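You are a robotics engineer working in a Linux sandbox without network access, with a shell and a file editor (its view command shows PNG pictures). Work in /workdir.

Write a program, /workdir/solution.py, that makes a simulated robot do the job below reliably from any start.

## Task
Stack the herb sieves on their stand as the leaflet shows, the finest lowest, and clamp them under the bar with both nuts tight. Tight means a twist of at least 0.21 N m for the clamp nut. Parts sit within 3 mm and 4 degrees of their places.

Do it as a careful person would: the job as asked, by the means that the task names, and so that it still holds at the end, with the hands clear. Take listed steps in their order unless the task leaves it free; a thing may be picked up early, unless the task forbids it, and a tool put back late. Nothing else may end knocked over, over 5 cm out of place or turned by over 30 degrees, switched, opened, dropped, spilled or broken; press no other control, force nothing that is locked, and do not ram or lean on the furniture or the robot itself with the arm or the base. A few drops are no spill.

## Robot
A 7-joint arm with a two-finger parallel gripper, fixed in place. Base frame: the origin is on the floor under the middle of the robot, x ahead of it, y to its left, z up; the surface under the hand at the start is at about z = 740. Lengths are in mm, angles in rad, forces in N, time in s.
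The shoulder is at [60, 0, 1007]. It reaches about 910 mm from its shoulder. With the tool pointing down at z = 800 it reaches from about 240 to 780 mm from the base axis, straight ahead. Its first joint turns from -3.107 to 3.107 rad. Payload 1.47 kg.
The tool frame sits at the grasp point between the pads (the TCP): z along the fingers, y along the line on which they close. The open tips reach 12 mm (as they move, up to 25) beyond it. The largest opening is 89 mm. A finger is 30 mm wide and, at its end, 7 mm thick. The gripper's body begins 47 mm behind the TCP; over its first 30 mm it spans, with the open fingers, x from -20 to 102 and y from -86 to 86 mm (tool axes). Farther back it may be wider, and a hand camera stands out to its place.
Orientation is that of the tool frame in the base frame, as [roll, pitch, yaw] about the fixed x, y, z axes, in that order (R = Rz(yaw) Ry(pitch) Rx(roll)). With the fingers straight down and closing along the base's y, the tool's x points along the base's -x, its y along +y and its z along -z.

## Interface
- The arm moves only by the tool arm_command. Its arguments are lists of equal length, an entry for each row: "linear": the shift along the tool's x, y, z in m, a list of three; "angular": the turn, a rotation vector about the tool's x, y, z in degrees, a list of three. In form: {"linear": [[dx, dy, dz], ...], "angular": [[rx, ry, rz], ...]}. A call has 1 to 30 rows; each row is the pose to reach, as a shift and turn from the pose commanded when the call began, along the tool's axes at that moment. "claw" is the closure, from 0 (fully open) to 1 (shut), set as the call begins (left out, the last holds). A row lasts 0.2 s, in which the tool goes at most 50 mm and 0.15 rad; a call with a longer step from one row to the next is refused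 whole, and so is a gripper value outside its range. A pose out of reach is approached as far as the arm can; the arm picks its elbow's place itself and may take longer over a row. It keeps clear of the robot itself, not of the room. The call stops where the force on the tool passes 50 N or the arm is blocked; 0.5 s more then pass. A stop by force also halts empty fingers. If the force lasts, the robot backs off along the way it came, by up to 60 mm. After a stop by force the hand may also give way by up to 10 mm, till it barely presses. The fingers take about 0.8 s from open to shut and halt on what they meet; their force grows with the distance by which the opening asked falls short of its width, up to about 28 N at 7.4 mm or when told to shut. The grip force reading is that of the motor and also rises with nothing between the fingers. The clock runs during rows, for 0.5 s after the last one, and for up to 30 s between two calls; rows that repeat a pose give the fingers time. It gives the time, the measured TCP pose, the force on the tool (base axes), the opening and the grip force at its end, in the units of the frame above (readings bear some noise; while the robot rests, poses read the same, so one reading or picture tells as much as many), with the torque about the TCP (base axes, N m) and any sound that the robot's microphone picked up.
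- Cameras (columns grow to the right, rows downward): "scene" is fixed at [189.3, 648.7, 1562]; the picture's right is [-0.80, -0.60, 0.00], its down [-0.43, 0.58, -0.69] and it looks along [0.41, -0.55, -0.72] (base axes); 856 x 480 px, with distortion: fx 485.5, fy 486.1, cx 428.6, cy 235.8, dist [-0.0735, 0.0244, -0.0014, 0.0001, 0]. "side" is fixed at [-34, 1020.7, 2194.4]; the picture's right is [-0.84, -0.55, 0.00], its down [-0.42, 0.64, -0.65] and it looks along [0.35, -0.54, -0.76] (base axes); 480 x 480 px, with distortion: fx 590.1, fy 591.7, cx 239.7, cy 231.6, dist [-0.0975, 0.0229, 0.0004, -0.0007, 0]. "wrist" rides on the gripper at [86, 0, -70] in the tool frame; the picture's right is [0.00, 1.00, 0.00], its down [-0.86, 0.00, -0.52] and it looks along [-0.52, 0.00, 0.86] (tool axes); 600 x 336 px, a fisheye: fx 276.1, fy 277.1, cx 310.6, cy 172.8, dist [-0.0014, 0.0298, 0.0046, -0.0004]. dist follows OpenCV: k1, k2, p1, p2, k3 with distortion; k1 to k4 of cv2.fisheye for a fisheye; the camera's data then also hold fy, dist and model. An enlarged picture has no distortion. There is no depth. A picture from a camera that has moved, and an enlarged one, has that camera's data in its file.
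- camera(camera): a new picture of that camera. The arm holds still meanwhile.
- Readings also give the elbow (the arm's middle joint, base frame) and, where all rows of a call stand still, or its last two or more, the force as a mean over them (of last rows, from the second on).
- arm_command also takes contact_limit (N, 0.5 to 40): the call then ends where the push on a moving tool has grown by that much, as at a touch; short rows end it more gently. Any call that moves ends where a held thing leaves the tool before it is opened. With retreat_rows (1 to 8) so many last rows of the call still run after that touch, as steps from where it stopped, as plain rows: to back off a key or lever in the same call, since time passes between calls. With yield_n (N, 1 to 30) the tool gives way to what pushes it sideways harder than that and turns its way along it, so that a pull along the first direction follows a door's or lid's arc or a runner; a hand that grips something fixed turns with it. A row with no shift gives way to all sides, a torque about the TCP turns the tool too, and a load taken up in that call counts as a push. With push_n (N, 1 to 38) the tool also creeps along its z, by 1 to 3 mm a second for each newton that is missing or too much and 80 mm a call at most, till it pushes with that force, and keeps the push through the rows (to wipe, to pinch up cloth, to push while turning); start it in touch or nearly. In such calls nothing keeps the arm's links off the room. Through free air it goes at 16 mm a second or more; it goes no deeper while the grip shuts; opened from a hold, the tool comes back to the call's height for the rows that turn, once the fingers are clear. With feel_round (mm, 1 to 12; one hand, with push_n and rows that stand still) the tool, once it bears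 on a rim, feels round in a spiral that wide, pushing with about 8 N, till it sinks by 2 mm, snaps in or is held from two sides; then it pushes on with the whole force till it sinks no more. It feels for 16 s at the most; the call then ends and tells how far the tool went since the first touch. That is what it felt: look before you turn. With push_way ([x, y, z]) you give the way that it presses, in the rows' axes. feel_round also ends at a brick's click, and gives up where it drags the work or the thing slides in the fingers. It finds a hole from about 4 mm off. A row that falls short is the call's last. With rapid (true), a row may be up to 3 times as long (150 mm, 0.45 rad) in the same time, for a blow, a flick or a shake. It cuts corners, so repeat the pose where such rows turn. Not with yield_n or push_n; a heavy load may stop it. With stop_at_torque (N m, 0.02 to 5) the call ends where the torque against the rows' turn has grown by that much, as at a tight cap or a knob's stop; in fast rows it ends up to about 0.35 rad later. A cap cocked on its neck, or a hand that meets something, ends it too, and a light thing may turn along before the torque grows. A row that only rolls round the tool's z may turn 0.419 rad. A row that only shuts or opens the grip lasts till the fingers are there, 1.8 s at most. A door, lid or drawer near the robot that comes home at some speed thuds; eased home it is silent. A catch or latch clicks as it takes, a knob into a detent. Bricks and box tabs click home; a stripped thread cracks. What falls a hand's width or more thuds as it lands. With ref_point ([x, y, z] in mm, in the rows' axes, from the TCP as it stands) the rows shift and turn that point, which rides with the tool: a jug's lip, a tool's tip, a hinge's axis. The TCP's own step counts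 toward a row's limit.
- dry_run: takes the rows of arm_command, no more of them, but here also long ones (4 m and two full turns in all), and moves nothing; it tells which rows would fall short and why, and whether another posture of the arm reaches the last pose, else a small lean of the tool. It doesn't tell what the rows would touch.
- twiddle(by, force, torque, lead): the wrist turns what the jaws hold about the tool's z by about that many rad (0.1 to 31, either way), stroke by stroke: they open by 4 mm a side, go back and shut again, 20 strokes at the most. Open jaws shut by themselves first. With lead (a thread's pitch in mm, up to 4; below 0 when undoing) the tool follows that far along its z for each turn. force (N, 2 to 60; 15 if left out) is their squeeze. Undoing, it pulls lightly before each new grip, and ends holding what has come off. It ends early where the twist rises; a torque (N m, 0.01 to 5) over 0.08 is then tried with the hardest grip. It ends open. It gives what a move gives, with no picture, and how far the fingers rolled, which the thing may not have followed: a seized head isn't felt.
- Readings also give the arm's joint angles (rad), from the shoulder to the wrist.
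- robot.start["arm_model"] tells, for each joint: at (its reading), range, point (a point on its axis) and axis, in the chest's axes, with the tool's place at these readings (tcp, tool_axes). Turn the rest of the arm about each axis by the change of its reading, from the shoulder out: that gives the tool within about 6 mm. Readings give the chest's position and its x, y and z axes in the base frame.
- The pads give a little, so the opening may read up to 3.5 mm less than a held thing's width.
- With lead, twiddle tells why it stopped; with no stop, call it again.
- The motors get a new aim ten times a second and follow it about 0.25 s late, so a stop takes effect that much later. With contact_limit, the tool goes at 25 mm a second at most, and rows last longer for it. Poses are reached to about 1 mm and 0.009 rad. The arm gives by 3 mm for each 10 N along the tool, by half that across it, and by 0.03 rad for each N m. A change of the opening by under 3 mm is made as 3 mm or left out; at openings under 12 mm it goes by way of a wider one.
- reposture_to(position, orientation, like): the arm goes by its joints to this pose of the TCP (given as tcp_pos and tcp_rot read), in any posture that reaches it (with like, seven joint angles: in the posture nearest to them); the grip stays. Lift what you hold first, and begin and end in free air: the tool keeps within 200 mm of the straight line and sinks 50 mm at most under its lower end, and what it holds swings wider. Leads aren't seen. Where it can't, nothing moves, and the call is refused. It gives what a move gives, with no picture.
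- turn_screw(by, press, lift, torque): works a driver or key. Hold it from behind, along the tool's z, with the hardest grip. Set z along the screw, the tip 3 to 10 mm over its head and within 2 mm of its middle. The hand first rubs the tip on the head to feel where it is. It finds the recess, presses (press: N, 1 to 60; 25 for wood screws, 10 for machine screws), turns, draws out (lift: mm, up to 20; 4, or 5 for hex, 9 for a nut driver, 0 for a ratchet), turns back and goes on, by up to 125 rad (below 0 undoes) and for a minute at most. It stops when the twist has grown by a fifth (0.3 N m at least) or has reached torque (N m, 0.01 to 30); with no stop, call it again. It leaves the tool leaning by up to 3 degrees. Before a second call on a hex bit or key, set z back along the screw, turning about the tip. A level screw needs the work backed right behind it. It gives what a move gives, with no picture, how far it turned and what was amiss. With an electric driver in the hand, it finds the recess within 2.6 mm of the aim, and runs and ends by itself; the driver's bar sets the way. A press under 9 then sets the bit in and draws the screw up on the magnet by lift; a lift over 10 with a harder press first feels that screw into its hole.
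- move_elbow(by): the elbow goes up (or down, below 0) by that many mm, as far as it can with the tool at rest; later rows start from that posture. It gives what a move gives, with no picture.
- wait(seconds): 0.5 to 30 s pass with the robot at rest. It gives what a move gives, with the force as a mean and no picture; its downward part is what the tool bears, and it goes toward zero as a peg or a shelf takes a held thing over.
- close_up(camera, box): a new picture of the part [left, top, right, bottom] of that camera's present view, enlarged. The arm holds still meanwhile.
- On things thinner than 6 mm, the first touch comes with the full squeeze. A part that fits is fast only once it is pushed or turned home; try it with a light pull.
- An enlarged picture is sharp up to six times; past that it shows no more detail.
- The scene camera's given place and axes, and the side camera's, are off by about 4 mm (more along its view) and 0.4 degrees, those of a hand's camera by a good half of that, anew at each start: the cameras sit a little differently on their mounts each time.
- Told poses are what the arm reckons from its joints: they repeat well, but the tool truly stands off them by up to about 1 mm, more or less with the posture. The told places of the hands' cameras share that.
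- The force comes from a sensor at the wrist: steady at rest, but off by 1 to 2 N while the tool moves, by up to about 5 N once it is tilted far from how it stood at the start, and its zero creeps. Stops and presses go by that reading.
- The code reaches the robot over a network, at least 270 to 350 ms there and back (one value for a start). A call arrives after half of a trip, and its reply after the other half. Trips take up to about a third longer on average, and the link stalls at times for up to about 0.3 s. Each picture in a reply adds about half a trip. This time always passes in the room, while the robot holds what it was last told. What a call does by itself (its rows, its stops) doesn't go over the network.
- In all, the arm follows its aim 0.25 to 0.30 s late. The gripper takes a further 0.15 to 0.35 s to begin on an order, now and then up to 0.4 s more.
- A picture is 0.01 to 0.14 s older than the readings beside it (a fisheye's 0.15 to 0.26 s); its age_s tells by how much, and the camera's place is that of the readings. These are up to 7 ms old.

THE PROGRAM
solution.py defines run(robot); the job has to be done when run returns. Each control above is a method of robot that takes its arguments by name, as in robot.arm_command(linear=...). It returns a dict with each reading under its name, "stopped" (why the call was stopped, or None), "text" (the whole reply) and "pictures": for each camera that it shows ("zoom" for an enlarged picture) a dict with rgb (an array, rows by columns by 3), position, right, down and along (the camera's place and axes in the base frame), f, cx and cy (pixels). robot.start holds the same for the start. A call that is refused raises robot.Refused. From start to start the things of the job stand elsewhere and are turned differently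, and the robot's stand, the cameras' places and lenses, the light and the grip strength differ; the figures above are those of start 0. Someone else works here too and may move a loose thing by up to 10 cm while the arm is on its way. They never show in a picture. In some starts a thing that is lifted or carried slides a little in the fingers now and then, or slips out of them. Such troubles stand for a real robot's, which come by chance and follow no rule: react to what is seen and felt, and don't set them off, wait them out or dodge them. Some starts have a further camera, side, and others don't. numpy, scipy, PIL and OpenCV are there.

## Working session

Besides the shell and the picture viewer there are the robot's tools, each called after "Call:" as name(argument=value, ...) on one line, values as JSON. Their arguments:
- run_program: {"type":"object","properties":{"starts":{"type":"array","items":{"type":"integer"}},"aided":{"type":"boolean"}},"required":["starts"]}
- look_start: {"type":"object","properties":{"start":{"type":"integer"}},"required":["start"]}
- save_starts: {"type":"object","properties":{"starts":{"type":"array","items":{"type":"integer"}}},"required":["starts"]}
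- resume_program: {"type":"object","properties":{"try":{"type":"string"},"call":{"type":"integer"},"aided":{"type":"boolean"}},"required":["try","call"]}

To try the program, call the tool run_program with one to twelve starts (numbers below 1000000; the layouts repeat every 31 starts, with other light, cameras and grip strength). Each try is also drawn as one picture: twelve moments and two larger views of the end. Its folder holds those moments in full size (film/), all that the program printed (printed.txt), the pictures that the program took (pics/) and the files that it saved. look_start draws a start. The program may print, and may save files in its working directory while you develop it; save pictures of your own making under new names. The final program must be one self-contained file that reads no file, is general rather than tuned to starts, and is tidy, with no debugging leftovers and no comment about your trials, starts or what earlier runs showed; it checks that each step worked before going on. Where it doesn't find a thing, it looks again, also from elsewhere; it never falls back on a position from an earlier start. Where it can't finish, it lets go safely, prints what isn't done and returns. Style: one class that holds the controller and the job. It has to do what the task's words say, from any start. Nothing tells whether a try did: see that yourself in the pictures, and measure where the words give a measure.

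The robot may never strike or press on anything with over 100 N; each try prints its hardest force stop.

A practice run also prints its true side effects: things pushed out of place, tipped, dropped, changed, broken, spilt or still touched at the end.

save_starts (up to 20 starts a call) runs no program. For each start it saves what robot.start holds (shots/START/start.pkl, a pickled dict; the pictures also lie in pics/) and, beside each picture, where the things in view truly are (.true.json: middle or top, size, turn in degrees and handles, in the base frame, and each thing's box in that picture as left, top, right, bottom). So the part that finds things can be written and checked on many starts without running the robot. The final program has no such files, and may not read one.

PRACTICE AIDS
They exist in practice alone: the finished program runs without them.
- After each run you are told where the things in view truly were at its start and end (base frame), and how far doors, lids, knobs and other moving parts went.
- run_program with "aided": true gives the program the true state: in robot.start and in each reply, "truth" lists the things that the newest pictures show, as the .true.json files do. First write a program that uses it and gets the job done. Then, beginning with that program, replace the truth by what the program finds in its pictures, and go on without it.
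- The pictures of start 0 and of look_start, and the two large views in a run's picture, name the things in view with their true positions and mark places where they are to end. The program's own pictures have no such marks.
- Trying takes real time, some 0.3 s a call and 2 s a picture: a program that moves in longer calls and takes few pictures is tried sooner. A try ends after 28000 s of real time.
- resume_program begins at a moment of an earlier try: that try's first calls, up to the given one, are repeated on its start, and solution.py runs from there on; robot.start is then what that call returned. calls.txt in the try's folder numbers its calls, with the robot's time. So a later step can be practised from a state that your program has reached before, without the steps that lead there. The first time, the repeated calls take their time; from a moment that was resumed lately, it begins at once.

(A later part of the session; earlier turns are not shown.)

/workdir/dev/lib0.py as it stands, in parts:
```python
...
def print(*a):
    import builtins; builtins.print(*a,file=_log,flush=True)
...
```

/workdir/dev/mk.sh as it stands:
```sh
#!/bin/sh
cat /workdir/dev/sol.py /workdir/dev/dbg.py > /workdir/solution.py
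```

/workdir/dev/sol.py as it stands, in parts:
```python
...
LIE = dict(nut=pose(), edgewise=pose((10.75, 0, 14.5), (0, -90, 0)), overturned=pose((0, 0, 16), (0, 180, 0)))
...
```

```bash
cd /workdir && sed -n 640,1060p solution.py
```

```text
                                self.stand, 1.5) for view in views]
        return True

    def seat(self, kind, x=0.0):
        return self.stand @ pose((x, 0, SEAT[kind]))

    def fit_stand(self, view, T, spread):
        """Fits the stand by what the stack, the rods and the nuts leave of it in sight."""
        bodies = [moved(T @ pose((0, 0, SEAT[kind])), self.hull(kind)) for kind in self.stacked]
        bodies += [moved(T @ pose((x, 0, z)), self.hull('nut')) for x, z in self.nuts.items()]
        view = masked(view, bodies + list(moved(T, RODS)))
        return self.fit(view, np.vstack([OUTLINE['stand'], STAND_FOOT]), T, spread)

    def see_stand(self, view):
        """Measures the stand again. True if it, or else the top of the stack, is where it was."""
        if self.held:
            view = masked(view, [moved(view['tool'] @ self.in_hand, self.hull(self.held))])
        near, far = (self.fit_stand(view, self.stand, (k, k, 0, 0, 0, k / 2.5)) for k in (1, 4))
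        T, share = near if near[1] > max(0.45, far[1] - 0.25) else far
        if share >= 0.45:
            self.stand = T
        elif self.stacked:
            top = self.stacked[-1]
            share = self.fit(view, OUTLINE[top], self.seat(top), (2, 2, 0, 0, 0, 2 * (top == 'bar')))[1]
        self.stand_lost = share < 0.45
        return not self.stand_lost

    def find_stand(self):
        """Finds the stand again after it has been moved, by its own looks or by the top of the stack."""
        top = self.stacked[-1] if len(self.stacked) > 1 else 'stand'
        for aside in (0, 120, -120):
            view = self.look_down(pose((0, aside, 0)) @ self.stand, 375)
            for _, T in self.candidates(view, top, TABLE + SEAT.get(top, 0))[:3]:
                T = self.fit(view, OUTLINE[top], T, (10, 10, 0, 0, 0, 5 * (top in NOT_ROUND)))[0]
                guesses = [pose((*T[:2, 3], TABLE), (0, 0, heading(self.stand) + yaw)) for yaw in range(-60, 61, 15)]
                fits = [self.fit_stand(view, guess, (3, 3, 0, 0, 0, 8)) for guess in guesses]
                T, share = max(fits, key=lambda fit: fit[1])
                if share > 0.6:
                    self.stand, self.stand_lost = T, False
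                    return
        raise RuntimeError('the stand is not to be seen')

    def see_held(self, view):
        """Measures how the held part sits in the fingers, in which it may have slid down."""
        outline, spread = OUTLINE[self.held], (8, 0.5, 8, 1, 8, 1 if self.held == 'bar' else 0)
        T, share = self.fit(view, outline, view['tool'] @ self.in_hand, spread)
        if share < 0.65:
            slid = self.fit(view, outline, view['tool'] @ pose((0, 0, 9)) @ self.in_hand, spread)
            T, share = max((T, share), slid, key=lambda fit: fit[1])
        if share > 0.45:
            self.in_hand = inv(view['tool']) @ T
        return share > 0.45

    def see_propped(self, view, kind):
        """Looks whether a dropped part rests on another thing, and if so notes its pose."""
        outline, height, yaw = DEEP_OUTLINE[kind], SIZE[kind][3], 5 * (kind in NOT_ROUND)
        others = [thing for thing in self.loose if thing[0] != kind]
        alike = [K for other, K in others if SIZE[other][:2] == SIZE[kind][:2]]
        places = [T for _, T in self.candidates(view, kind) if all(norm((T - K)[:2, 3]) > 12 for K in alike)]
        fits = []
        for T in places[:2]:
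            flat, share = self.fit(view, outline, T, (12, 12, 0, 0, 0, yaw))
            fits.append((flat, share + 0.04))
            top = raised(T, height)[:3, 3]
            sight = (view['T'][:3, 3] - top) / (view['T'][2, 3] - top[2])
            for rise, tilt, way in PROPPED:
                tilted = pose(top + rise * sight, moved(pose(turn=(0, 0, way)), (0, tilt, 0)))
                fits.append(self.fit(view, outline, tilted @ pose((0, 0, -height), turn_of(T)), (8, 8, 4, 6, 6, yaw)))
        T, share = max(fits, key=lambda fit: fit[1], default=(None, 0))
        if share < 0.5 or not propped(T):
            return False
        self.loose = others + [(kind, T)]
        return True

    def see_lie(self, view, T):
        """How a loose nut near this place lies, and its pose, with x pointing outward or along its hub."""
        outward = pose(T[:3, 3], (0, 0, self.bearing(T)))
        fits = []
        for lie in LIE:
            yaws, spread = (range(0, 360, 20), 10) if lie in NOT_ROUND else ([0], 0)
            fits += [(lie, *self.fit(view, OUTLINE[lie], outward @ pose(turn=(0, 0, yaw)), (8, 8, 0, 0, 0, spread)))
                     for yaw in yaws]
        lie, T, share = max(fits, key=lambda fit: fit[2])
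        return lie if share > 0.6 else None, T

    # ---------------------------------------------------------------- handling

    def locate(self, kind):
        """Looks down on a loose part of this kind, and searches the table if it has gone. Gives its entry."""
        for _ in range(3):
            place = next((T for other, T in self.loose if other == kind), self.dropped.get(kind))
            if place is not None:
                view = self.look_down(place, 320)
                fallen = kind in self.dropped and kind != 'nut'
                if (fallen and self.see_propped(view, kind)) or self.detect([view], [kind]):
                    return next(thing for thing in self.loose if thing[0] == kind)
            self.survey()
        raise RuntimeError(f'the {kind} part is not to be seen')

    def grips(self, kind, T):
        """All the ways to take a part: the tool's pose, and whether the part can go to the stand in that grip."""
        width, _, height = GRIP[kind]
        yaws = (0, 180) if kind in NOT_ROUND else np.arange(0, 360, 15) + self.bearing(T) - heading(T)
        spots = [(0, WALL), (0, -WALL)] if kind in CUPS else [(0, 0), (40, 0), (-40, 0)] if kind == 'bar' else [(0, 0)]
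        for yaw, spot, lean in itertools.product(yaws, spots, (0, 15, 25, 35, 45, 55)):
            end = (*spot, height + 15 * np.sin(np.radians(lean)) - lean / 30)
            tool = T @ pose(turn=(0, 0, yaw)) @ hand(end, 0, lean) @ pose((min(lean / 3, 10), 0, -finger_tip(width)))
            yield raised(tool, -min(lean / 3, 10) * np.sin(np.radians(lean))), lean + abs(spot[0]) / 4

    def plan_grip(self, thing):
        """The grip that leans least and keeps the hand farthest from other things."""
        kind, T = thing
        best = None
        for tool, awkward in self.grips(kind, T):
            cost = 12 * (awkward > 0) + awkward / 3 + abs(self.roll(tool)) / 60 - (tool - T)[2, 3] * slant(T) / 30
            stations = tool, raised(tool, 55), pose(46 * T[:3, 2]) @ tool
            if (best is None or cost < best[0]) and slant(tool) < 56 and all(map(self.reachable, stations)):
                gap = self.clearance(stations, GRIP[kind][1], without=thing)
                cost += max(0, 30 - gap) / 4 + 3 * max(0, 9 - gap)
                if gap > 0 and (best is None or cost < best[0]):
                    best = cost, tool, awkward == 0
        if best is None:
            raise RuntimeError(f'the hand cannot get at the {kind} part')
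        return best[1:]

    def pick(self, thing, tool):
        """Takes a part, looking on the way down and before closing whether it is still there."""
        kind, T = thing
        self.set_fingers(GRIP[kind][1])
        above = pose((50 - GRIP[kind][2]) * T[:3, 2])
        outline, free = (DEEP_OUTLINE[kind], 4) if propped(T) else (OUTLINE[kind], 0)
        if not self.travel(above @ tool):
            return False
        for down in (False, True):
            if down and self.feel(tool, 5):
                return False
            seen, share = self.fit(self.look(), outline, T, (8, 8, free, free, free, 3 * (kind in NOT_ROUND)))
            if share < 0.5 or (down and norm(seen[:2, 3] - T[:2, 3]) > 4):
                return False
            tool, T = seen @ inv(T) @ tool, seen
            self.move(tool if down else above @ tool)
        self.set_fingers(0)
        self.held = kind
        if not self.holding():
            return False
        self.loose = [other for other in self.loose if other is not thing]
        self.in_hand = inv(self.tool) @ T
        if kind not in NOT_ROUND:
            self.in_hand = self.in_hand @ pose(turn=(0, 0, heading(tool) - heading(T)))
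        return self.move(raised(self.tool, 48)) and self.holding()

    def let_go(self):
        """Opens the fingers a little and takes them straight up."""
        if self.held:
            if not self.holding():
                print(f'The {self.held} part has got away from the fingers.')
                self.dropped[self.held] = self.tool
            self.set_fingers(GRIP[self.held][0] + 13)
        self.held = None
        self.move(raised(self.tool, 40))

    def set_down(self):
        """Stands the held part on a free spot that is easy to reach; a nut goes where there is room to turn it."""
        kind, here = self.held, self.tool @ self.in_hand
        if kind == 'nut':
            radii, rolls, room = (480, 500), (0, 40), 120
        else:
            radii, rolls, room = range(400, 661, 20), [self.roll(here)], 50
        spots = []
        for turn, radius, roll in itertools.product(range(-60, 61, 4), radii, rolls):
            way = self.bearing(here) + turn
            if abs(way) <= max(abs(self.bearing(here)), 30):
                T = pose((*self.shoulder[:2], TABLE), (0, 0, way)) @ pose((radius, 0, 0), (0, 0, roll))
                gap = self.gaps(moved(T, np.vstack([self.hull(kind), [0, 0, 0]]))).min()
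                spots.append((norm(T[:2, 3] - here[:2, 3]) + 8 * max(0, room - gap) + roll, T))
        for _, T in sorted(spots, key=lambda spot: spot[0]):
            tool = T @ inv(self.in_hand)
            if self.reachable(tool) and self.clearance([tool], GRIP[kind][1]) > 8:
                if self.travel(raised(tool, 48)) and self.move(raised(tool, 18)):
                    self.feel(raised(tool, -6), 4, 2.5)
                self.loose.insert(0, (kind, T))
                return
        raise RuntimeError(f'there is no free spot for the {kind} part')

    def stands_upright(self, thing):
        """Looks closely at a loose nut. One on its back or edge gets a quarter turn, or first room for that."""
        self.set_fingers(GRIP['nut'][1])
        self.travel(raised(self.plan_grip(thing)[0], 46))
        lie, T = self.see_lie(self.look(), thing[1])
        if lie == 'nut':
            return True
        self.loose = [other for other in self.loose if other is not thing]
        if lie is not None:
            grip, after = QUARTER_TURN[lie]
            tool = T @ grip
            room = self.reachable(tool) and self.stretch(tool) > 260 and self.clearance([tool], GRIP[lie][1]) > 10
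            if self.pick((lie, T), tool if room else self.plan_grip((lie, T))[0]):
                self.held, self.in_hand = 'nut', self.in_hand @ LIE[lie] @ inv(LIE[after if room else lie])
                self.set_down()
            self.let_go()
        return False

    def fetch(self, kind):
        """Takes a part in the grip that suits the stand; one that lies awkwardly is first brought nearer."""
        for _ in range(12):
            thing = self.locate(kind)
            if kind == 'nut' and not self.stands_upright(thing):
                continue
            tool, plain = self.plan_grip(thing)
            if self.pick(thing, tool):
                if plain:
                    return True
                self.set_down()
            self.let_go()
        raise RuntimeError(f'the {kind} part could not be picked up')

    def lower(self, x=0.0):
        """Carries the held part over the stand and lowers it into its seat. True if it went home."""
        kind = self.held
        depth = dict(bar=ROD_TOP - SEAT['bar'], nut=ROD_TOP - SEAT['nut']).get(kind, 7)
        yaws = [self.bearing(self.seat(kind, x)) + 148 - heading(self.stand)] if kind == 'nut' else [0, 180]

        def tool(yaw, offset):
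            return self.seat(kind, x) @ pose(offset, (0, 0, yaw)) @ inv(self.in_hand)

        if not self.travel(*[tool(yaw, (0, 0, depth + 22)) for yaw in yaws]):
            return False
        yaw = min(yaws, key=lambda yaw: abs(wrapped(heading(tool(yaw, (0, 0, 0))) - heading(self.tool))))
        for u, v in OFFSETS:
            view = self.look()
            if not (self.holding() and self.see_held(view) and self.see_stand(view)):
                return False
            if not self.move(tool(yaw, (u, v, depth + 4))):
                return False
            self.feel(tool(yaw, (u, v, -5)), 5, 2.0)
            if not self.holding():
                return False
            if (inv(self.seat(kind, x)) @ self.tool @ self.in_hand)[2, 3] < min(3, depth / 2):
                return True
            self.move(tool(yaw, (u, v, depth + 18)))
        return False

    def inspect(self, kind):
        """Looks for a part on the stand with the empty hand. Gives its pose, or None."""
        for _ in range(2):
            if self.stand_lost:
                self.find_stand()
            place = (*self.stand[:2, 3], TABLE + max(SEAT[kind] + 110, 170))
            kept = hand(place, heading(self.tool))
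            self.travel(kept if self.reachable(kept) else hand(place, self.bearing(self.stand)))
            view, bar = self.look(), kind == 'bar'
            seated, askew = (self.fit(masked(view, moved(self.stand, RODS)), OUTLINE[kind], self.seat(kind), spread)
                             for spread in ((1.5, 1.5, 0, 0, 0, bar), (14, 14, 10, 0 if bar else 12, 12, 4 * bar)))
            sunk = askew[0][2, 3] < self.seat(kind)[2, 3] - 3.5
            T, share = seated if sunk or seated[1] > max(0.48, askew[1] - 0.2) else askew
            # The rim under the lid has the lid's outline, so the lid has to show its colours too.
            if kind == 'lid' and all(norm((K - T)[:2, 3]) > 15 for _, K in self.candidates(view, kind, T[2, 3])):
                share = 0
            if share > 0.48:
                self.see_stand(masked(view, [moved(T, self.hull(kind))]))
                self.stand_lost = False
                return T
            if self.see_stand(view):
                break
        return None

    def stack(self, kind):
        """Puts a part in its seat; one that comes to lie askew on the stand is taken up and seated again."""
        found = None
        for _ in range(6):
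            if self.fetch(kind) if found is None else self.pick((kind, found), self.plan_grip((kind, found))[0]):
                if not self.lower() and self.holding():
                    self.set_down()
            self.let_go()
            found = self.inspect(kind)
            if found is not None:
                error = inv(self.seat(kind)) @ found
                if norm(error[:2, 3]) < 3 and error[2, 3] < 3.5 and slant(error) < 3:
                    self.stacked.append(kind)
                    return
        raise RuntimeError(f'the {kind} part does not sit in its place')

    def start_nut(self, x):
        """Puts a nut on a rod and turns it until its thread holds against a light pull."""
        for _ in range(5):
            self.fetch('nut')
            if self.lower(x):
                nut, turns = self.tool @ self.in_hand, -np.linspace(0, 300, 39)[1:]
                helix = [nut @ pose((0, 0, PITCH * turn / 360), (0, 0, turn)) for turn in turns]
                self.follow([T @ inv(self.in_hand) for T in helix], rows=19)
                if self.feel(raised(self.tool, 5), 4, 1.0) and self.holding():
                    self.nuts[x] = SEAT['nut'] + PITCH * turns[-1] / 360
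                    self.let_go()
                    return
            if self.holding():
                self.set_down()
            self.let_go()
            if self.stand_lost:
                self.find_stand()
        raise RuntimeError('a nut does not take on its thread')

    def see_nut(self, x):
        """Goes above a nut on its rod and measures how far it stands off the bar."""
        for _ in range(3):
            nut = self.stand @ pose((x, 0, self.nuts[x]))
            arrived = self.travel(raised(hand(nut[:3, 3], self.bearing(nut)), 62))
            view = self.look()
            if arrived and self.see_stand(view):
                T, share = self.fit(view, OUTLINE['nut'], self.stand @ pose((x, 0, self.nuts[x])), (1, 1, 6, 0, 0, 0))
                if share > 0.5:
                    return T[2, 3] - TABLE - BAR_TOP
            self.find_stand()
        raise RuntimeError('a nut is not to be seen on its rod')

    def straddle(self, x):
        """Puts the open fingers round a nut on its rod."""
        for _ in range(3):
            self.see_nut(x)
            nut = self.stand @ pose((x, 0, self.nuts[x] + GRIP['nut'][2] + finger_tip(GRIP['nut'][0])))
            if not self.feel(hand(nut[:3, 3], self.bearing(nut)), 5):
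                return
            self.move(raised(self.tool, 20))
        raise RuntimeError('the fingers do not get round a nut')

    def leave_nut(self):
        """Opens the fingers, turns the last joint back to its middle and takes the hand off a nut."""
        self.set_fingers(GRIP['nut'][0] + 15)
        self.spin(-np.degrees(self.state['joint angles'][6]))
        self.move(raised(self.tool, 33))

    def run_down(self, x):
        """Turns a nut on by a few turns. True if it has come to bear on the bar."""
        self.straddle(x)
        turns = np.clip((self.nuts[x] - BAR_TOP) / PITCH + 1, 1, 2.6)
        snug = not self.call('twiddle', by=2 * np.pi * turns, lead=PITCH, torque=SNUG)
        self.nuts[x] = max(BAR_TOP, self.nuts[x] - PITCH * self.state.get('fingers rolled', 0) / (2 * np.pi))
        self.leave_nut()
        return snug

    def tighten(self, x):
        """Turns a nut on in small steps with the hardest grip. Gives the greatest twist that two readings bear out."""
        self.straddle(x)
        zero, twists = self.state['torque'][2], [0, 0]
        self.set_fingers(0)
        while twists[-2] < AMPLE and len(twists) < 18:
            self.spin(7)
            twists = sorted(twists + [self.state['torque'][2] - zero])
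        self.leave_nut()
        return twists[-2]

    def clamp(self):
        """Runs the nuts down in turn, so that they meet the bar together, and tightens them. Gives their twists."""
        snug, twists = set(), dict.fromkeys(self.nuts, 0)
        for _ in range(8):
            snug |= {x for x in self.nuts if x not in snug and self.run_down(x)}
            if len(snug) == 2:
                twists.update({x: self.tighten(x) for x in self.nuts if twists[x] < TIGHT})
                snug = {x for x in self.nuts if twists[x] >= TIGHT}
            if min(twists.values()) >= TIGHT:
                break
        else:
            raise RuntimeError('the nuts do not come tight')
        if max(self.see_nut(x) for x in self.nuts) > 3:
            raise RuntimeError('a nut is stuck above the bar')
        return twists.values()

    # ---------------------------------------------------------------- the job

    def work(self):
        for _ in range(3):
            self.stand = None
            self.survey()
            if self.stand is not None and self.calibrate():
                break
        else:
            raise RuntimeError('the stand is not to be seen')
        for kind in CUPS + ('lid', 'bar'):
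            self.stack(kind)
        for x in (ROD, -ROD):
            self.start_nut(x)
        print('Done: the stack is clamped, with the nuts at {:.2f} and {:.2f} N m.'.format(*self.clamp()))

    def run(self):
        try:
            self.work()
        except (RuntimeError, ValueError) as problem:
            left = [f'seat the {kind} part' for kind in SEAT if kind != 'nut' and kind not in self.stacked]
            print(f'Stopped: {problem}. Not done:', ', '.join(left + ['tighten both nuts']))
            if self.holding():
                try:
                    self.set_down()
                except RuntimeError:
                    self.feel(raised(self.tool, TABLE - self.tool[2, 3]), 3)
            self.let_go()
        self.rise()


def run(robot):
    SieveStacker(robot).run()
```

```bash
cd /workdir && python3 - <<'E'
p='dev/sol.py'
s=open(p).read()
old="""                print(f'The {self.held} part has got away from the fingers.')
                self.dropped[self.held] = self.tool
"""
new="""                kind = 'nut' if self.held in LIE else self.held
                print(f'The {kind} part has got away from the fingers.')
                self.dropped[kind] = self.tool
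"""
assert old in s
open(p,'w').write(s.replace(old,new))
E
cp dev/sol.py dev/sol_v7.py; cp dev/sol.py solution.py; python3 -c "import ast;ast.parse(open('solution.py').read())"; python3 -m pyflakes solution.py 2>&1 | head; awk 'length>120' solution.py | wc -l
```

```text
python3.13: No module named pyflakes
0
```

Call:
run_program(starts=[1001,1002,1003,1004,1005,1006,1007,1008,1009,1010,1011,1012], aided=false)

```text
start 1001: the program ran to its end; ended at 795 s after 331 calls; force stops 0; side effects: none; picture: runs/033_start1001/film.png
truly, at the start (base frame, mm): sieve stand middle [567.0, 17.0, 832.0], turned 31.0 degrees; catch pan middle [371.0, -228.0, 756.0], turned 112.0 degrees; blue sieve middle [471.0, 212.0, 756.0], turned -11.0 degrees; green sieve middle [527.0, -219.0, 756.0], turned 117.0 degrees; yellow sieve middle [663.0, -200.0, 756.0], turned -1.0 degrees; red sieve middle [810.0, -390.0, 756.0], turned -116.0 degrees; sieve lid middle [665.0, 447.0, 756.0], turned -162.0 degrees; clamp bar middle [727.0, 7.0, 747.0], turned 80.0 degrees; clamp nut middle [497.0, 478.0, 748.0], turned 15.0 degrees; clamp nut middle [575.0, 224.0, 748.0], turned 123.0 degrees
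truly, at the end (base frame, mm): sieve stand middle [567.0, 17.0, 832.0], turned 31.0 degrees; catch pan middle [568.0, 17.0, 775.0], turned -2.0 degrees; blue sieve middle [569.0, 17.0, 801.0], turned -7.0 degrees; green sieve middle [568.0, 17.0, 827.0], turned 172.0 degrees; yellow sieve middle [568.0, 16.0, 853.0], turned 51.0 degrees; red sieve middle [567.0, 17.0, 879.0], turned -57.0 degrees; sieve lid middle [567.0, 16.0, 906.0], turned -167.0 degrees; clamp bar middle [568.0, 17.0, 907.0], turned 31.0 degrees; clamp nut middle [627.0, 53.0, 923.0], turned 71.0 degrees; clamp nut middle [507.0, -19.0, 923.0], turned -140.0 degrees; leaflet middle [892.0, 11.0, 873.0], turned -90.0 degrees
Done: the stack is clamped, with the nuts at 0.35 and 0.31 N m.

start 1002: the program ran to its end; ended at 895 s after 362 calls; force stops 0; side effects: none; picture: runs/033_start1002/film.png
truly, at the start (base frame, mm): sieve stand middle [514.0, -64.0, 832.0], turned 77.0 degrees; catch pan middle [437.0, -444.0, 756.0], turned 29.0 degrees; blue sieve middle [455.0, 203.0, 756.0], turned -36.0 degrees; green sieve middle [534.0, -258.0, 756.0], turned 0.0 degrees; yellow sieve middle [684.0, -183.0, 756.0], turned 111.0 degrees; red sieve middle [766.0, -462.0, 756.0], turned 179.0 degrees; sieve lid middle [739.0, 373.0, 756.0], turned -44.0 degrees; clamp bar middle [690.0, 106.0, 747.0], turned -166.0 degrees; clamp nut middle [642.0, 176.0, 748.0], turned -78.0 degrees; clamp nut middle [561.0, 410.0, 748.0], turned 129.0 degrees
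truly, at the end (base frame, mm): sieve stand middle [513.0, -63.0, 832.0], turned 77.0 degrees; catch pan middle [514.0, -63.0, 775.0], turned -23.0 degrees; blue sieve middle [514.0, -63.0, 801.0], turned 14.0 degrees; green sieve middle [514.0, -63.0, 827.0], turned 105.0 degrees; yellow sieve middle [514.0, -63.0, 853.0], turned -157.0 degrees; red sieve middle [514.0, -63.0, 879.0], turned -67.0 degrees; sieve lid middle [513.0, -64.0, 906.0], turned 4.0 degrees; clamp bar middle [514.0, -63.0, 907.0], turned -103.0 degrees; clamp nut middle [498.0, -132.0, 923.0], turned -5.0 degrees; clamp nut middle [529.0, 5.0, 923.0], turned -166.0 degrees; leaflet middle [895.0, -115.0, 873.0], turned -91.0 degrees
The yellow part has got away from the fingers.
The bar part has got away from the fingers.
Done: the stack is clamped, with the nuts at 0.33 and 0.30 N m.

start 1003: the program ran to its end; ended at 809 s after 343 calls; force stops 0; side effects: none; picture: runs/033_start1003/film.png
truly, at the start (base frame, mm): sieve stand middle [498.0, 32.0, 832.0], turned -86.0 degrees; catch pan middle [479.0, -316.0, 756.0], turned -41.0 degrees; blue sieve middle [428.0, 357.0, 756.0], turned -152.0 degrees; green sieve middle [504.0, -156.0, 756.0], turned 162.0 degrees; yellow sieve middle [704.0, -127.0, 756.0], turned -85.0 degrees; red sieve middle [739.0, -348.0, 756.0], turned -69.0 degrees; sieve lid middle [801.0, 386.0, 756.0], turned 78.0 degrees; clamp bar middle [633.0, 225.0, 747.0], turned 4.0 degrees; clamp nut middle [436.0, 177.0, 748.0], turned 114.0 degrees; clamp nut middle [543.0, 399.0, 748.0], turned -28.0 degrees
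truly, at the end (base frame, mm): sieve stand middle [498.0, 32.0, 832.0], turned -86.0 degrees; catch pan middle [498.0, 32.0, 775.0], turned -91.0 degrees; blue sieve middle [498.0, 32.0, 801.0], turned 78.0 degrees; green sieve middle [498.0, 33.0, 827.0], turned 96.0 degrees; yellow sieve middle [499.0, 32.0, 853.0], turned -144.0 degrees; red sieve middle [498.0, 33.0, 879.0], turned 49.0 degrees; sieve lid middle [498.0, 33.0, 906.0], turned -33.0 degrees; clamp bar middle [499.0, 32.0, 907.0], turned -86.0 degrees; clamp nut middle [503.0, -37.0, 923.0], turned -149.0 degrees; clamp nut middle [493.0, 102.0, 923.0], turned 42.0 degrees; leaflet middle [885.0, -20.0, 873.0], turned -93.0 degrees
Done: the stack is clamped, with the nuts at 0.31 and 0.31 N m.

start 1004: the program ran to its end; ended at 805 s after 302 calls; force stops 0; side effects: none; picture: runs/033_start1004/film.png
truly, at the start (base frame, mm): sieve stand middle [430.0, 113.0, 832.0], turned 154.0 degrees; catch pan middle [430.0, -353.0, 756.0], turned 102.0 degrees; blue sieve middle [550.0, 443.0, 756.0], turned 163.0 degrees; green sieve middle [422.0, -96.0, 756.0], turned 8.0 degrees; yellow sieve middle [706.0, -150.0, 756.0], turned -88.0 degrees; red sieve middle [583.0, -289.0, 756.0], turned -150.0 degrees; sieve lid middle [693.0, 441.0, 756.0], turned -7.0 degrees; clamp bar middle [715.0, 17.0, 747.0], turned 116.0 degrees; clamp nut middle [644.0, 271.0, 748.0], turned 122.0 degrees; clamp nut middle [720.0, 196.0, 748.0], turned 31.0 degrees
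truly, at the end (base frame, mm): sieve stand middle [430.0, 113.0, 832.0], turned 154.0 degrees; catch pan middle [430.0, 113.0, 775.0], turned -61.0 degrees; blue sieve middle [430.0, 113.0, 801.0], turned 97.0 degrees; green sieve middle [429.0, 113.0, 827.0], turned -3.0 degrees; yellow sieve middle [429.0, 114.0, 853.0], turned -101.0 degrees; red sieve middle [429.0, 113.0, 879.0], turned -147.0 degrees; sieve lid middle [429.0, 113.0, 906.0], turned -63.0 degrees; clamp bar middle [430.0, 112.0, 907.0], turned 154.0 degrees; clamp nut middle [367.0, 144.0, 923.0], turned -120.0 degrees; clamp nut middle [493.0, 82.0, 923.0], turned 106.0 degrees; leaflet middle [886.0, 45.0, 873.0], turned -90.0 degrees
Done: the stack is clamped, with the nuts at 0.30 and 0.34 N m.

start 1005: the program ran to its end; ended at 775 s after 298 calls; force stops 0; side effects: none; picture: runs/033_start1005/film.png
truly, at the start (base frame, mm): sieve stand middle [439.0, 116.0, 832.0], turned 127.0 degrees; catch pan middle [365.0, -306.0, 756.0], turned 98.0 degrees; blue sieve middle [511.0, 413.0, 756.0], turned 98.0 degrees; green sieve middle [532.0, -117.0, 756.0], turned 28.0 degrees; yellow sieve middle [697.0, -106.0, 756.0], turned -97.0 degrees; red sieve middle [567.0, -367.0, 756.0], turned 161.0 degrees; sieve lid middle [710.0, 502.0, 756.0], turned -112.0 degrees; clamp bar middle [663.0, 87.0, 747.0], turned 52.0 degrees; clamp nut middle [606.0, 236.0, 748.0], turned -65.0 degrees; clamp nut middle [662.0, 312.0, 748.0], turned 68.0 degrees
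truly, at the end (base frame, mm): sieve stand middle [439.0, 117.0, 832.0], turned 127.0 degrees; catch pan middle [439.0, 116.0, 775.0], turned -90.0 degrees; blue sieve middle [440.0, 117.0, 801.0], turned 1.0 degrees; green sieve middle [439.0, 116.0, 827.0], turned -11.0 degrees; yellow sieve middle [439.0, 116.0, 853.0], turned -126.0 degrees; red sieve middle [439.0, 116.0, 879.0], turned 144.0 degrees; sieve lid middle [438.0, 116.0, 906.0], turned 158.0 degrees; clamp bar middle [439.0, 117.0, 907.0], turned -53.0 degrees; clamp nut middle [397.0, 173.0, 923.0], turned 45.0 degrees; clamp nut middle [481.0, 60.0, 923.0], turned 156.0 degrees; leaflet middle [878.0, 1.0, 873.0], turned -94.0 degrees
Done: the stack is clamped, with the nuts at 0.30 and 0.30 N m.

start 1006: the program ran to its end; ended at 836 s after 326 calls; force stops 0; side effects: none; picture: runs/033_start1006/film.png
truly, at the start (base frame, mm): sieve stand middle [504.0, -60.0, 832.0], turned -88.0 degrees; catch pan middle [533.0, -401.0, 756.0], turned 59.0 degrees; blue sieve middle [661.0, 148.0, 756.0], turned 66.0 degrees; green sieve middle [553.0, -243.0, 756.0], turned -147.0 degrees; yellow sieve middle [694.0, -246.0, 756.0], turned -83.0 degrees; red sieve middle [792.0, -378.0, 756.0], turned 176.0 degrees; sieve lid middle [663.0, 293.0, 756.0], turned 161.0 degrees; clamp bar middle [471.0, 146.0, 747.0], turned -7.0 degrees; clamp nut middle [680.0, 438.0, 748.0], turned -161.0 degrees; clamp nut middle [515.0, 339.0, 748.0], turned 79.0 degrees
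truly, at the end (base frame, mm): sieve stand middle [504.0, -60.0, 832.0], turned -87.0 degrees; catch pan middle [505.0, -60.0, 775.0], turned 10.0 degrees; blue sieve middle [504.0, -60.0, 801.0], turned 145.0 degrees; green sieve middle [504.0, -60.0, 827.0], turned -29.0 degrees; yellow sieve middle [504.0, -60.0, 853.0], turned -151.0 degrees; red sieve middle [504.0, -59.0, 879.0], turned 144.0 degrees; sieve lid middle [504.0, -59.0, 906.0], turned 47.0 degrees; clamp bar middle [504.0, -60.0, 907.0], turned -87.0 degrees; clamp nut middle [507.0, -130.0, 923.0], turned -106.0 degrees; clamp nut middle [501.0, 10.0, 923.0], turned 57.0 degrees; leaflet middle [877.0, -54.0, 873.0], turned -92.0 degrees
Done: the stack is clamped, with the nuts at 0.32 and 0.32 N m.

start 1007: the program ran to its end; ended at 791 s after 319 calls; force stops 0; side effects: none; picture: runs/033_start1007/film.png
truly, at the start (base frame, mm): sieve stand middle [444.0, -155.0, 832.0], turned -10.0 degrees; catch pan middle [419.0, -523.0, 756.0], turned -164.0 degrees; blue sieve middle [585.0, 80.0, 756.0], turned -56.0 degrees; green sieve middle [472.0, -359.0, 756.0], turned -148.0 degrees; yellow sieve middle [676.0, -379.0, 756.0], turned -122.0 degrees; red sieve middle [660.0, -597.0, 756.0], turned 102.0 degrees; sieve lid middle [353.0, 242.0, 756.0], turned -106.0 degrees; clamp bar middle [667.0, -155.0, 747.0], turned 123.0 degrees; clamp nut middle [714.0, 211.0, 748.0], turned -160.0 degrees; clamp nut middle [605.0, -25.0, 748.0], turned -25.0 degrees
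truly, at the end (base frame, mm): sieve stand middle [444.0, -155.0, 832.0], turned -10.0 degrees; catch pan middle [445.0, -155.0, 775.0], turned -115.0 degrees; blue sieve middle [445.0, -155.0, 801.0], turned -76.0 degrees; green sieve middle [445.0, -156.0, 827.0], turned -118.0 degrees; yellow sieve middle [444.0, -155.0, 853.0], turned -131.0 degrees; red sieve middle [444.0, -155.0, 879.0], turned 135.0 degrees; sieve lid middle [444.0, -155.0, 906.0], turned -156.0 degrees; clamp bar middle [444.0, -155.0, 907.0], turned 170.0 degrees; clamp nut middle [375.0, -142.0, 923.0], turned -102.0 degrees; clamp nut middle [513.0, -167.0, 923.0], turned 118.0 degrees; leaflet middle [879.0, -195.0, 873.0], turned -90.0 degrees
The nut part has got away from the fingers.
Done: the stack is clamped, with the nuts at 0.32 and 0.32 N m.

start 1008: the program ran to its end; ended at 794 s after 316 calls; force stops 0; side effects: none; picture: runs/033_start1008/film.png
truly, at the start (base frame, mm): sieve stand middle [545.0, 65.0, 832.0], turned -170.0 degrees; catch pan middle [496.0, -358.0, 756.0], turned 47.0 degrees; blue sieve middle [472.0, 256.0, 756.0], turned -75.0 degrees; green sieve middle [527.0, -98.0, 756.0], turned 86.0 degrees; yellow sieve middle [675.0, -103.0, 756.0], turned -104.0 degrees; red sieve middle [700.0, -240.0, 756.0], turned -6.0 degrees; sieve lid middle [702.0, 426.0, 756.0], turned 17.0 degrees; clamp bar middle [719.0, 146.0, 747.0], turned -74.0 degrees; clamp nut middle [595.0, 222.0, 748.0], turned -113.0 degrees; clamp nut middle [636.0, 310.0, 748.0], turned 78.0 degrees
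truly, at the end (base frame, mm): sieve stand middle [545.0, 65.0, 832.0], turned -170.0 degrees; catch pan middle [546.0, 65.0, 775.0], turned 96.0 degrees; blue sieve middle [546.0, 66.0, 801.0], turned -97.0 degrees; green sieve middle [546.0, 66.0, 827.0], turned 108.0 degrees; yellow sieve middle [546.0, 66.0, 853.0], turned -85.0 degrees; red sieve middle [546.0, 65.0, 879.0], turned 26.0 degrees; sieve lid middle [546.0, 66.0, 906.0], turned -6.0 degrees; clamp bar middle [546.0, 65.0, 907.0], turned 10.0 degrees; clamp nut middle [477.0, 52.0, 923.0], turned -27.0 degrees; clamp nut middle [614.0, 78.0, 923.0], turned 143.0 degrees
The yellow part has got away from the fingers.
Done: the stack is clamped, with the nuts at 0.30 and 0.32 N m.

start 1009: the program ran to its end; ended at 753 s after 295 calls; force stops 0; side effects: none; picture: runs/033_start1009/film.png
truly, at the start (base frame, mm): sieve stand middle [554.0, -29.0, 832.0], turned 177.0 degrees; catch pan middle [503.0, -358.0, 756.0], turned 98.0 degrees; blue sieve middle [497.0, 203.0, 756.0], turned -99.0 degrees; green sieve middle [527.0, -203.0, 756.0], turned 35.0 degrees; yellow sieve middle [725.0, -204.0, 756.0], turned 166.0 degrees; red sieve middle [830.0, -357.0, 756.0], turned -120.0 degrees; sieve lid middle [713.0, 159.0, 756.0], turned -85.0 degrees; clamp bar middle [744.0, -3.0, 747.0], turned -81.0 degrees; clamp nut middle [472.0, 340.0, 748.0], turned -178.0 degrees; clamp nut middle [666.0, 321.0, 748.0], turned -69.0 degrees
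truly, at the end (base frame, mm): sieve stand middle [554.0, -29.0, 832.0], turned 177.0 degrees; catch pan middle [554.0, -30.0, 775.0], turned 136.0 degrees; blue sieve middle [554.0, -29.0, 801.0], turned -126.0 degrees; green sieve middle [554.0, -29.0, 827.0], turned 56.0 degrees; yellow sieve middle [554.0, -29.0, 853.0], turned -179.0 degrees; red sieve middle [554.0, -29.0, 879.0], turned -100.0 degrees; sieve lid middle [554.0, -29.0, 906.0], turned -101.0 degrees; clamp bar middle [554.0, -30.0, 907.0], turned -3.0 degrees; clamp nut middle [484.0, -26.0, 923.0], turned -118.0 degrees; clamp nut middle [624.0, -32.0, 923.0], turned 8.0 degrees
Done: the stack is clamped, with the nuts at 0.31 and 0.33 N m.

start 1010: the program ran to its end; ended at 787 s after 308 calls; force stops 0; side effects: none; picture: runs/033_start1010/film.png
truly, at the start (base frame, mm): sieve stand middle [575.0, -17.0, 832.0], turned -92.0 degrees; catch pan middle [396.0, -329.0, 756.0], turned 60.0 degrees; blue sieve middle [616.0, 183.0, 756.0], turned 57.0 degrees; green sieve middle [574.0, -192.0, 756.0], turned 169.0 degrees; yellow sieve middle [738.0, -60.0, 756.0], turned -56.0 degrees; red sieve middle [731.0, -286.0, 756.0], turned -101.0 degrees; sieve lid middle [805.0, 332.0, 756.0], turned -10.0 degrees; clamp bar middle [754.0, 120.0, 747.0], turned -87.0 degrees; clamp nut middle [505.0, 159.0, 748.0], turned -27.0 degrees; clamp nut middle [581.0, 398.0, 748.0], turned 98.0 degrees
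truly, at the end (base frame, mm): sieve stand middle [575.0, -17.0, 832.0], turned -92.0 degrees; catch pan middle [576.0, -17.0, 775.0], turned 12.0 degrees; blue sieve middle [576.0, -18.0, 801.0], turned -54.0 degrees; green sieve middle [576.0, -18.0, 827.0], turned 97.0 degrees; yellow sieve middle [576.0, -17.0, 853.0], turned 36.0 degrees; red sieve middle [576.0, -18.0, 879.0], turned -21.0 degrees; sieve lid middle [576.0, -18.0, 906.0], turned 54.0 degrees; clamp bar middle [576.0, -17.0, 907.0], turned -92.0 degrees; clamp nut middle [573.0, -87.0, 923.0], turned 56.0 degrees; clamp nut middle [578.0, 53.0, 923.0], turned 161.0 degrees; leaflet middle [929.0, 44.0, 873.0], turned -89.0 degrees
Done: the stack is clamped, with the nuts at 0.34 and 0.34 N m.

start 1011: the program ran to its end; ended at 793 s after 321 calls; force stops 0; side effects: none; picture: runs/033_start1011/film.png
truly, at the start (base frame, mm): sieve stand middle [480.0, -177.0, 832.0], turned -80.0 degrees; catch pan middle [462.0, -522.0, 756.0], turned -73.0 degrees; blue sieve middle [668.0, 95.0, 756.0], turned 171.0 degrees; green sieve middle [463.0, -382.0, 756.0], turned -15.0 degrees; yellow sieve middle [646.0, -237.0, 756.0], turned -120.0 degrees; red sieve middle [757.0, -484.0, 756.0], turned -72.0 degrees; sieve lid middle [814.0, 197.0, 756.0], turned -85.0 degrees; clamp bar middle [663.0, -103.0, 747.0], turned 23.0 degrees; clamp nut middle [558.0, -14.0, 748.0], turned 24.0 degrees; clamp nut middle [437.0, -31.0, 748.0], turned 82.0 degrees
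truly, at the end (base frame, mm): sieve stand middle [480.0, -178.0, 832.0], turned -80.0 degrees; catch pan middle [480.0, -178.0, 775.0], turned -101.0 degrees; blue sieve middle [480.0, -178.0, 801.0], turned 81.0 degrees; green sieve middle [480.0, -177.0, 827.0], turned -52.0 degrees; yellow sieve middle [480.0, -177.0, 853.0], turned 2.0 degrees; red sieve middle [479.0, -177.0, 879.0], turned -115.0 degrees; sieve lid middle [479.0, -177.0, 906.0], turned -180.0 degrees; clamp bar middle [479.0, -178.0, 907.0], turned -80.0 degrees; clamp nut middle [468.0, -109.0, 923.0], turned 103.0 degrees; clamp nut middle [492.0, -246.0, 923.0], turned 170.0 degrees; leaflet middle [871.0, -174.0, 873.0], turned -90.0 degrees
Done: the stack is clamped, with the nuts at 0.31 and 0.33 N m.

start 1012: the program ran to its end; ended at 858 s after 314 calls; force stops 0; side effects: none; picture: runs/033_start1012/film.png
truly, at the start (base frame, mm): sieve stand middle [400.0, 65.0, 832.0], turned 72.0 degrees; catch pan middle [421.0, -556.0, 756.0], turned -61.0 degrees; blue sieve middle [624.0, 64.0, 756.0], turned -52.0 degrees; green sieve middle [508.0, -360.0, 756.0], turned 79.0 degrees; yellow sieve middle [699.0, -339.0, 756.0], turned -101.0 degrees; red sieve middle [631.0, -611.0, 756.0], turned -107.0 degrees; sieve lid middle [510.0, -120.0, 756.0], turned 105.0 degrees; clamp bar middle [679.0, -163.0, 747.0], turned -85.0 degrees; clamp nut middle [540.0, 316.0, 748.0], turned 107.0 degrees; clamp nut middle [666.0, 302.0, 748.0], turned 79.0 degrees
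truly, at the end (base frame, mm): sieve stand middle [400.0, 65.0, 832.0], turned 72.0 degrees; catch pan middle [400.0, 65.0, 775.0], turned 68.0 degrees; blue sieve middle [400.0, 65.0, 801.0], turned -167.0 degrees; green sieve middle [400.0, 65.0, 827.0], turned -173.0 degrees; yellow sieve middle [401.0, 65.0, 853.0], turned 30.0 degrees; red sieve middle [400.0, 65.0, 879.0], turned 11.0 degrees; sieve lid middle [401.0, 65.0, 906.0], turned -169.0 degrees; clamp bar middle [401.0, 66.0, 907.0], turned 71.0 degrees; clamp nut middle [422.0, 131.0, 923.0], turned 154.0 degrees; clamp nut middle [378.0, -2.0, 923.0], turned -172.0 degrees
Done: the stack is clamped, with the nuts at 0.34 and 0.33 N m.
```

View /workdir/runs/033_start1002/film.png

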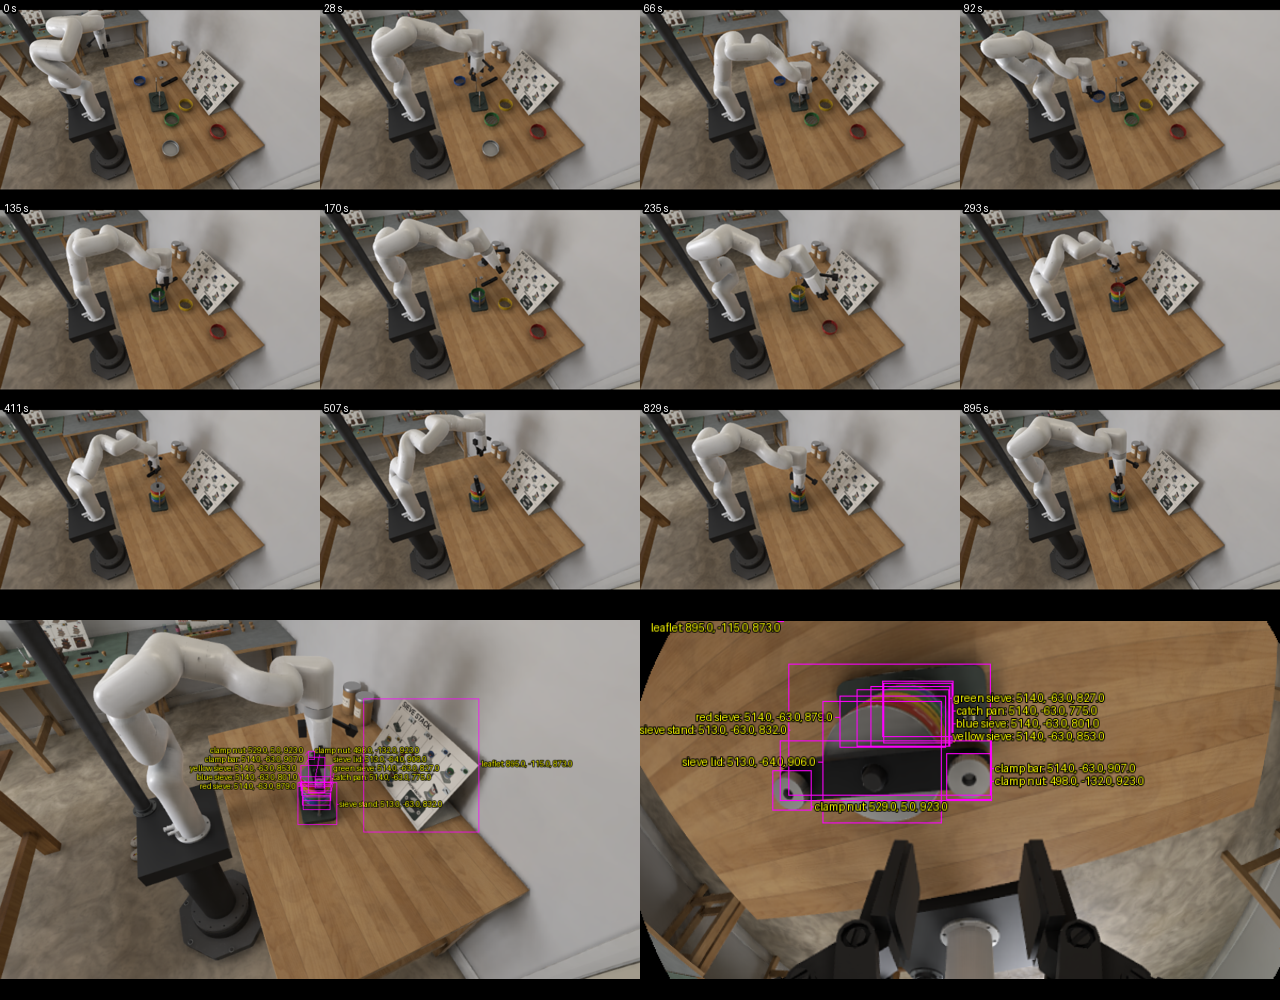

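```bash
cd /workdir; cat dev/trace.py | head -60; ls runs/033_start1002; head -20 runs/033_start1002/calls.txt | cut -c1-300; python3 dev/trace.py runs/033_* | cut -c1-400
```

```text
import sys,glob,json,os
sys.path.insert(0,'/workdir/dev')
from sol import *
for r in sys.argv[1:]:
    out=[]
    for f in sorted(glob.glob(r+'/pics/*_wrist.json'))[1:]:
        d=json.load(open(f)); T=SieveStacker.camera_pose(d)@inv(CAMERA_MOUNT)
        n=int(os.path.basename(f)[:3]); z=T[2,3]
        if abs(z-1115)<4 and slant(T)>20: c='S'
        elif abs(z-1060)<4 and abs(slant(T)-31)<2: c='|%d L'%n
        elif z<800: c='g' + ('~' if slant(T)>5 else '')
        elif z<850 : c='a'
        else: c='.'
        out.append(c)
    print(os.path.basename(r),''.join(out))
calls.txt
film
film.png
pics
printed.txt
solution.py
1 1.0 s arm_command
2 5.5 s reposture_to
3 5.8 s camera
4 8.3 s reposture_to
5 8.6 s camera
6 11.1 s reposture_to
7 11.5 s camera
8 22.6 s reposture_to
9 23.7 s arm_command
10 24.1 s camera
11 27.8 s arm_command
12 28.1 s camera
13 31.8 s arm_command
14 32.1 s camera
15 35.8 s arm_command
16 36.2 s camera
17 37.8 s arm_command
18 41.6 s reposture_to
19 41.9 s camera
20 44.3 s arm_command
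033_start1001 SSS....|25 Laga.|51 Lag..|79 Lag..|104 Lag..|129 Lag~|149 Lag..|173 Lag~|192 Lag..|217 Lag..|241 Laag|255 Laag.|281 Laag..........
033_start1002 SSS....|25 Laga.|51 Lag..|77 Lag..|102 Lag|119 Lag..|145 Lag~|164 Lag..|188 Lag~|207 Lag..|231 Lag.|249 Lag|268 Lag..|292 Laag.|318 Laag..........
033_start1003 SSS....|25 Laga.|51 Lag..|77 Lag..|104 Lag..|128 Lag~|148 Lag..|171 Lag~|190 La|198 Lag~|217 Lag..|241 Lag..|265 Laag.|293 Laag..........
033_start1004 SSS....|24 Laga.|52 Lag..|77 Lag..|103 Lag..|128 Lag..|152 Lag~|171 Lag..|195 Lag..|220 Laag.|249 Laag...........
033_start1005 SSS....|25 Laga.|53 Lag..|79 Lag..|104 Lag..|129 Lag..|153 Lag~|172 Lag..|197 Lag..|221 Laag.|249 Laag..........
033_start1006 SSS....|24 Laga.|50 Lag..|77 Lag..|104 Lag..|128 Lag~|148 La|156 Lag..|179 Lag..|204 Lag..|228 Laag.|254 Laag~|276 Laag...........
033_start1007 SSS....|24 La|33 Laga.|60 Lag..|85 Lag..|111 Lag..|135 Lag~|155 Lag..|178 Lag..|202 Lag..|227 Laag|245 Laag.|272 Laag..........
033_start1008 SSS....|24 Laga.|49 Lag..|77 Lag..|104 Lag|120 Lag..|144 Lag..|169 Lag~|188 Lag..|212 Lag..|237 Laag.|265 Laag..........
033_start1009 SSS....|25 Laga.|50 Lag..|77 Lag..|104 Lag..|128 Lag~|148 Lag..|172 Lag..|196 Lag..|219 Laag.|246 Laag..........
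033_start1010 SSS....|24 Laga.|50 Lag..|76 Lag..|104 Lag..|129 Lag..|153 Lag~|172 Lag..|196 Lag..|220 Laag.|248 Laag...........
033_start1011 SSS....|23 Laga.|49 Lag..|75 Lag..|102 Lag..|128 Lag~|148 Lag..|172 Lag~|191 Lag..|215 Lag..|240 Laag.|269 Laag..........
033_start1012 SSS....|25 Laga.|51 Lag..|79 Lag..|105 Lag..|129 Lag~|149 Lag..|172 Lag..|197 Lag..|222 Laag.|251 Laag...........
```

```bash
cd /workdir && cat dev/mont.py; for s in "1002 100 122" "1002 229 270" "1007 225 247" "1008 102 122" "1001 239 258"; do set -- $s; echo "== $s"; sed -n "$2,$3p" runs/033_start$1/calls.txt | awk '{printf "%s:%s:%s ", $1,$2,substr($4,1,3)}'; echo; ls runs/033_start$1/pics/*_wrist.png | xargs -n1 basename | cut -c1-3 | awk -v a=$2 -v b=$3 '$1>=a&&$1<=b{printf "%s ",$1}'; echo; done
```

```text
import sys
from PIL import Image, ImageDraw
r=sys.argv[1]; ns=[int(x) for x in sys.argv[2].split(',')]; cols=int(sys.argv[3]) if len(sys.argv)>3 else 3
ims=[]
for n in ns:
    im=Image.open('/workdir/runs/%s/pics/%03d_wrist.png'%(r,n)).convert('RGB').crop((90,0,530,336)); ImageDraw.Draw(im).text((4,4),str(n),fill=(255,255,0)); ims.append(im)
rows=(len(ims)+cols-1)//cols; out=Image.new('RGB',(440*cols,336*rows))
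for i,im in enumerate(ims): out.paste(im,(440*(i%cols),336*(i//cols)))
out.save('/tmp/m.png')
== 1002 100 122
100:175.6:arm 101:177.9:arm 102:178.2:cam 103:179.6:arm 104:181.3:arm 105:182.8:arm 106:185.2:arm 107:189.7:arm 108:190.8:arm 109:191.2:cam 110:192.7:arm 111:195.5:arm 112:197.3:arm 113:198.4:arm 114:199.8:arm 115:200.1:cam 116:202.1:arm 117:204.8:rep 118:205.2:cam 119:206.8:arm 120:210.0:arm 121:210.4:cam 122:212.5:arm 
102 106 110 119 
== 1002 229 270
229:397.1:cam 230:404.4:arm 231:406.5:arm 232:406.9:cam 233:408.3:arm 234:411.2:arm 235:411.6:cam 236:412.9:arm 237:415.5:arm 238:416.9:arm 239:419.2:arm 240:422.7:arm 241:423.8:arm 242:424.1:cam 243:425.6:arm 244:430.3:arm 245:432.0:arm 246:433.2:arm 247:434.2:arm 248:434.6:cam 249:436.1:arm 250:439.6:rep 251:440.0:cam 252:442.1:arm 253:444.2:arm 254:444.6:cam 255:447.2:arm 256:448.3:arm 257:448.6:cam 258:450.0:arm 259:452.9:arm 260:453.2:cam 261:454.6:arm 262:456.5:arm 263:457.8:arm 264:462.6:arm 265:463.0:cam 266:464.4:arm 267:466.3:arm 268:471.0:arm 269:475.7:arm 270:477.3:arm 
231 234 238 246 249 253 256 268 
== 1007 225 247
225:364.8:arm 226:369.4:arm 227:374.1:arm 228:375.6:arm 229:377.4:arm 230:378.5:arm 231:379.8:arm 232:384.0:rep 233:384.3:cam 234:386.4:arm 235:388.5:arm 236:388.9:cam 237:391.4:arm 238:392.4:arm 239:392.8:cam 240:394.1:arm 241:396.9:arm 242:397.3:cam 243:398.6:arm 244:400.4:arm 245:401.7:arm 246:403.8:arm 247:408.5:arm 
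227 230 233 237 245 
== 1008 102 122
102:175.5:cam 103:176.9:arm 104:178.6:arm 105:179.9:arm 106:182.0:arm 107:184.0:arm 108:184.4:cam 109:185.9:arm 110:188.7:arm 111:190.5:arm 112:191.6:arm 113:193.1:arm 114:193.5:cam 115:195.4:arm 116:197.3:rep 117:197.7:cam 118:199.3:arm 119:202.2:arm 120:202.7:cam 121:204.9:arm 122:207.2:arm 
104 107 111 120 
== 1001 239 258
239:386.9:arm 240:388.2:arm 241:392.2:rep 242:392.6:cam 243:394.6:arm 244:397.5:arm 245:397.8:cam 246:401.1:arm 247:402.2:arm 248:402.5:cam 249:403.7:arm 250:406.6:arm 251:406.9:cam 252:408.1:arm 253:410.0:arm 254:411.2:arm 255:413.3:arm 256:417.7:arm 257:418.8:arm 258:419.1:cam 
241 244 247 251 255 258 
```

```bash
cd /workdir && python3 dev/mont.py 033_start1002 102,106,110,119,231,234,238,246,249,253,256,268 4 && cp /tmp/m.png /tmp/m1.png; python3 dev/mont.py 033_start1007 227,233,237,245 4 && cp /tmp/m.png /tmp/a.png; python3 dev/mont.py 033_start1008 104,107,111,120 4 && cp /tmp/m.png /tmp/b.png; python3 dev/mont.py 033_start1001 241,247,251,255 4 && cp /tmp/m.png /tmp/c.png; python3 -c "
from PIL import Image
ims=[Image.open('/tmp/%s.png'%k) for k in 'abc']
o=Image.new('RGB',(1760,1008))
for i,m in enumerate(ims): o.paste(m,(0,336*i))
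o.save('/tmp/m2.png')"; grep -c . runs/033_start1002/calls.txt; ls runs/033_start1002/pics | head; cat runs/033_start1002/printed.txt
```

```text
362
000_scene.json
000_scene.png
000_side.json
000_side.png
000_wrist.json
000_wrist.png
004_wrist.json
004_wrist.png
006_wrist.json
006_wrist.png
The yellow part has got away from the fingers.
The bar part has got away from the fingers.
Done: the stack is clamped, with the nuts at 0.33 and 0.30 N m.
```

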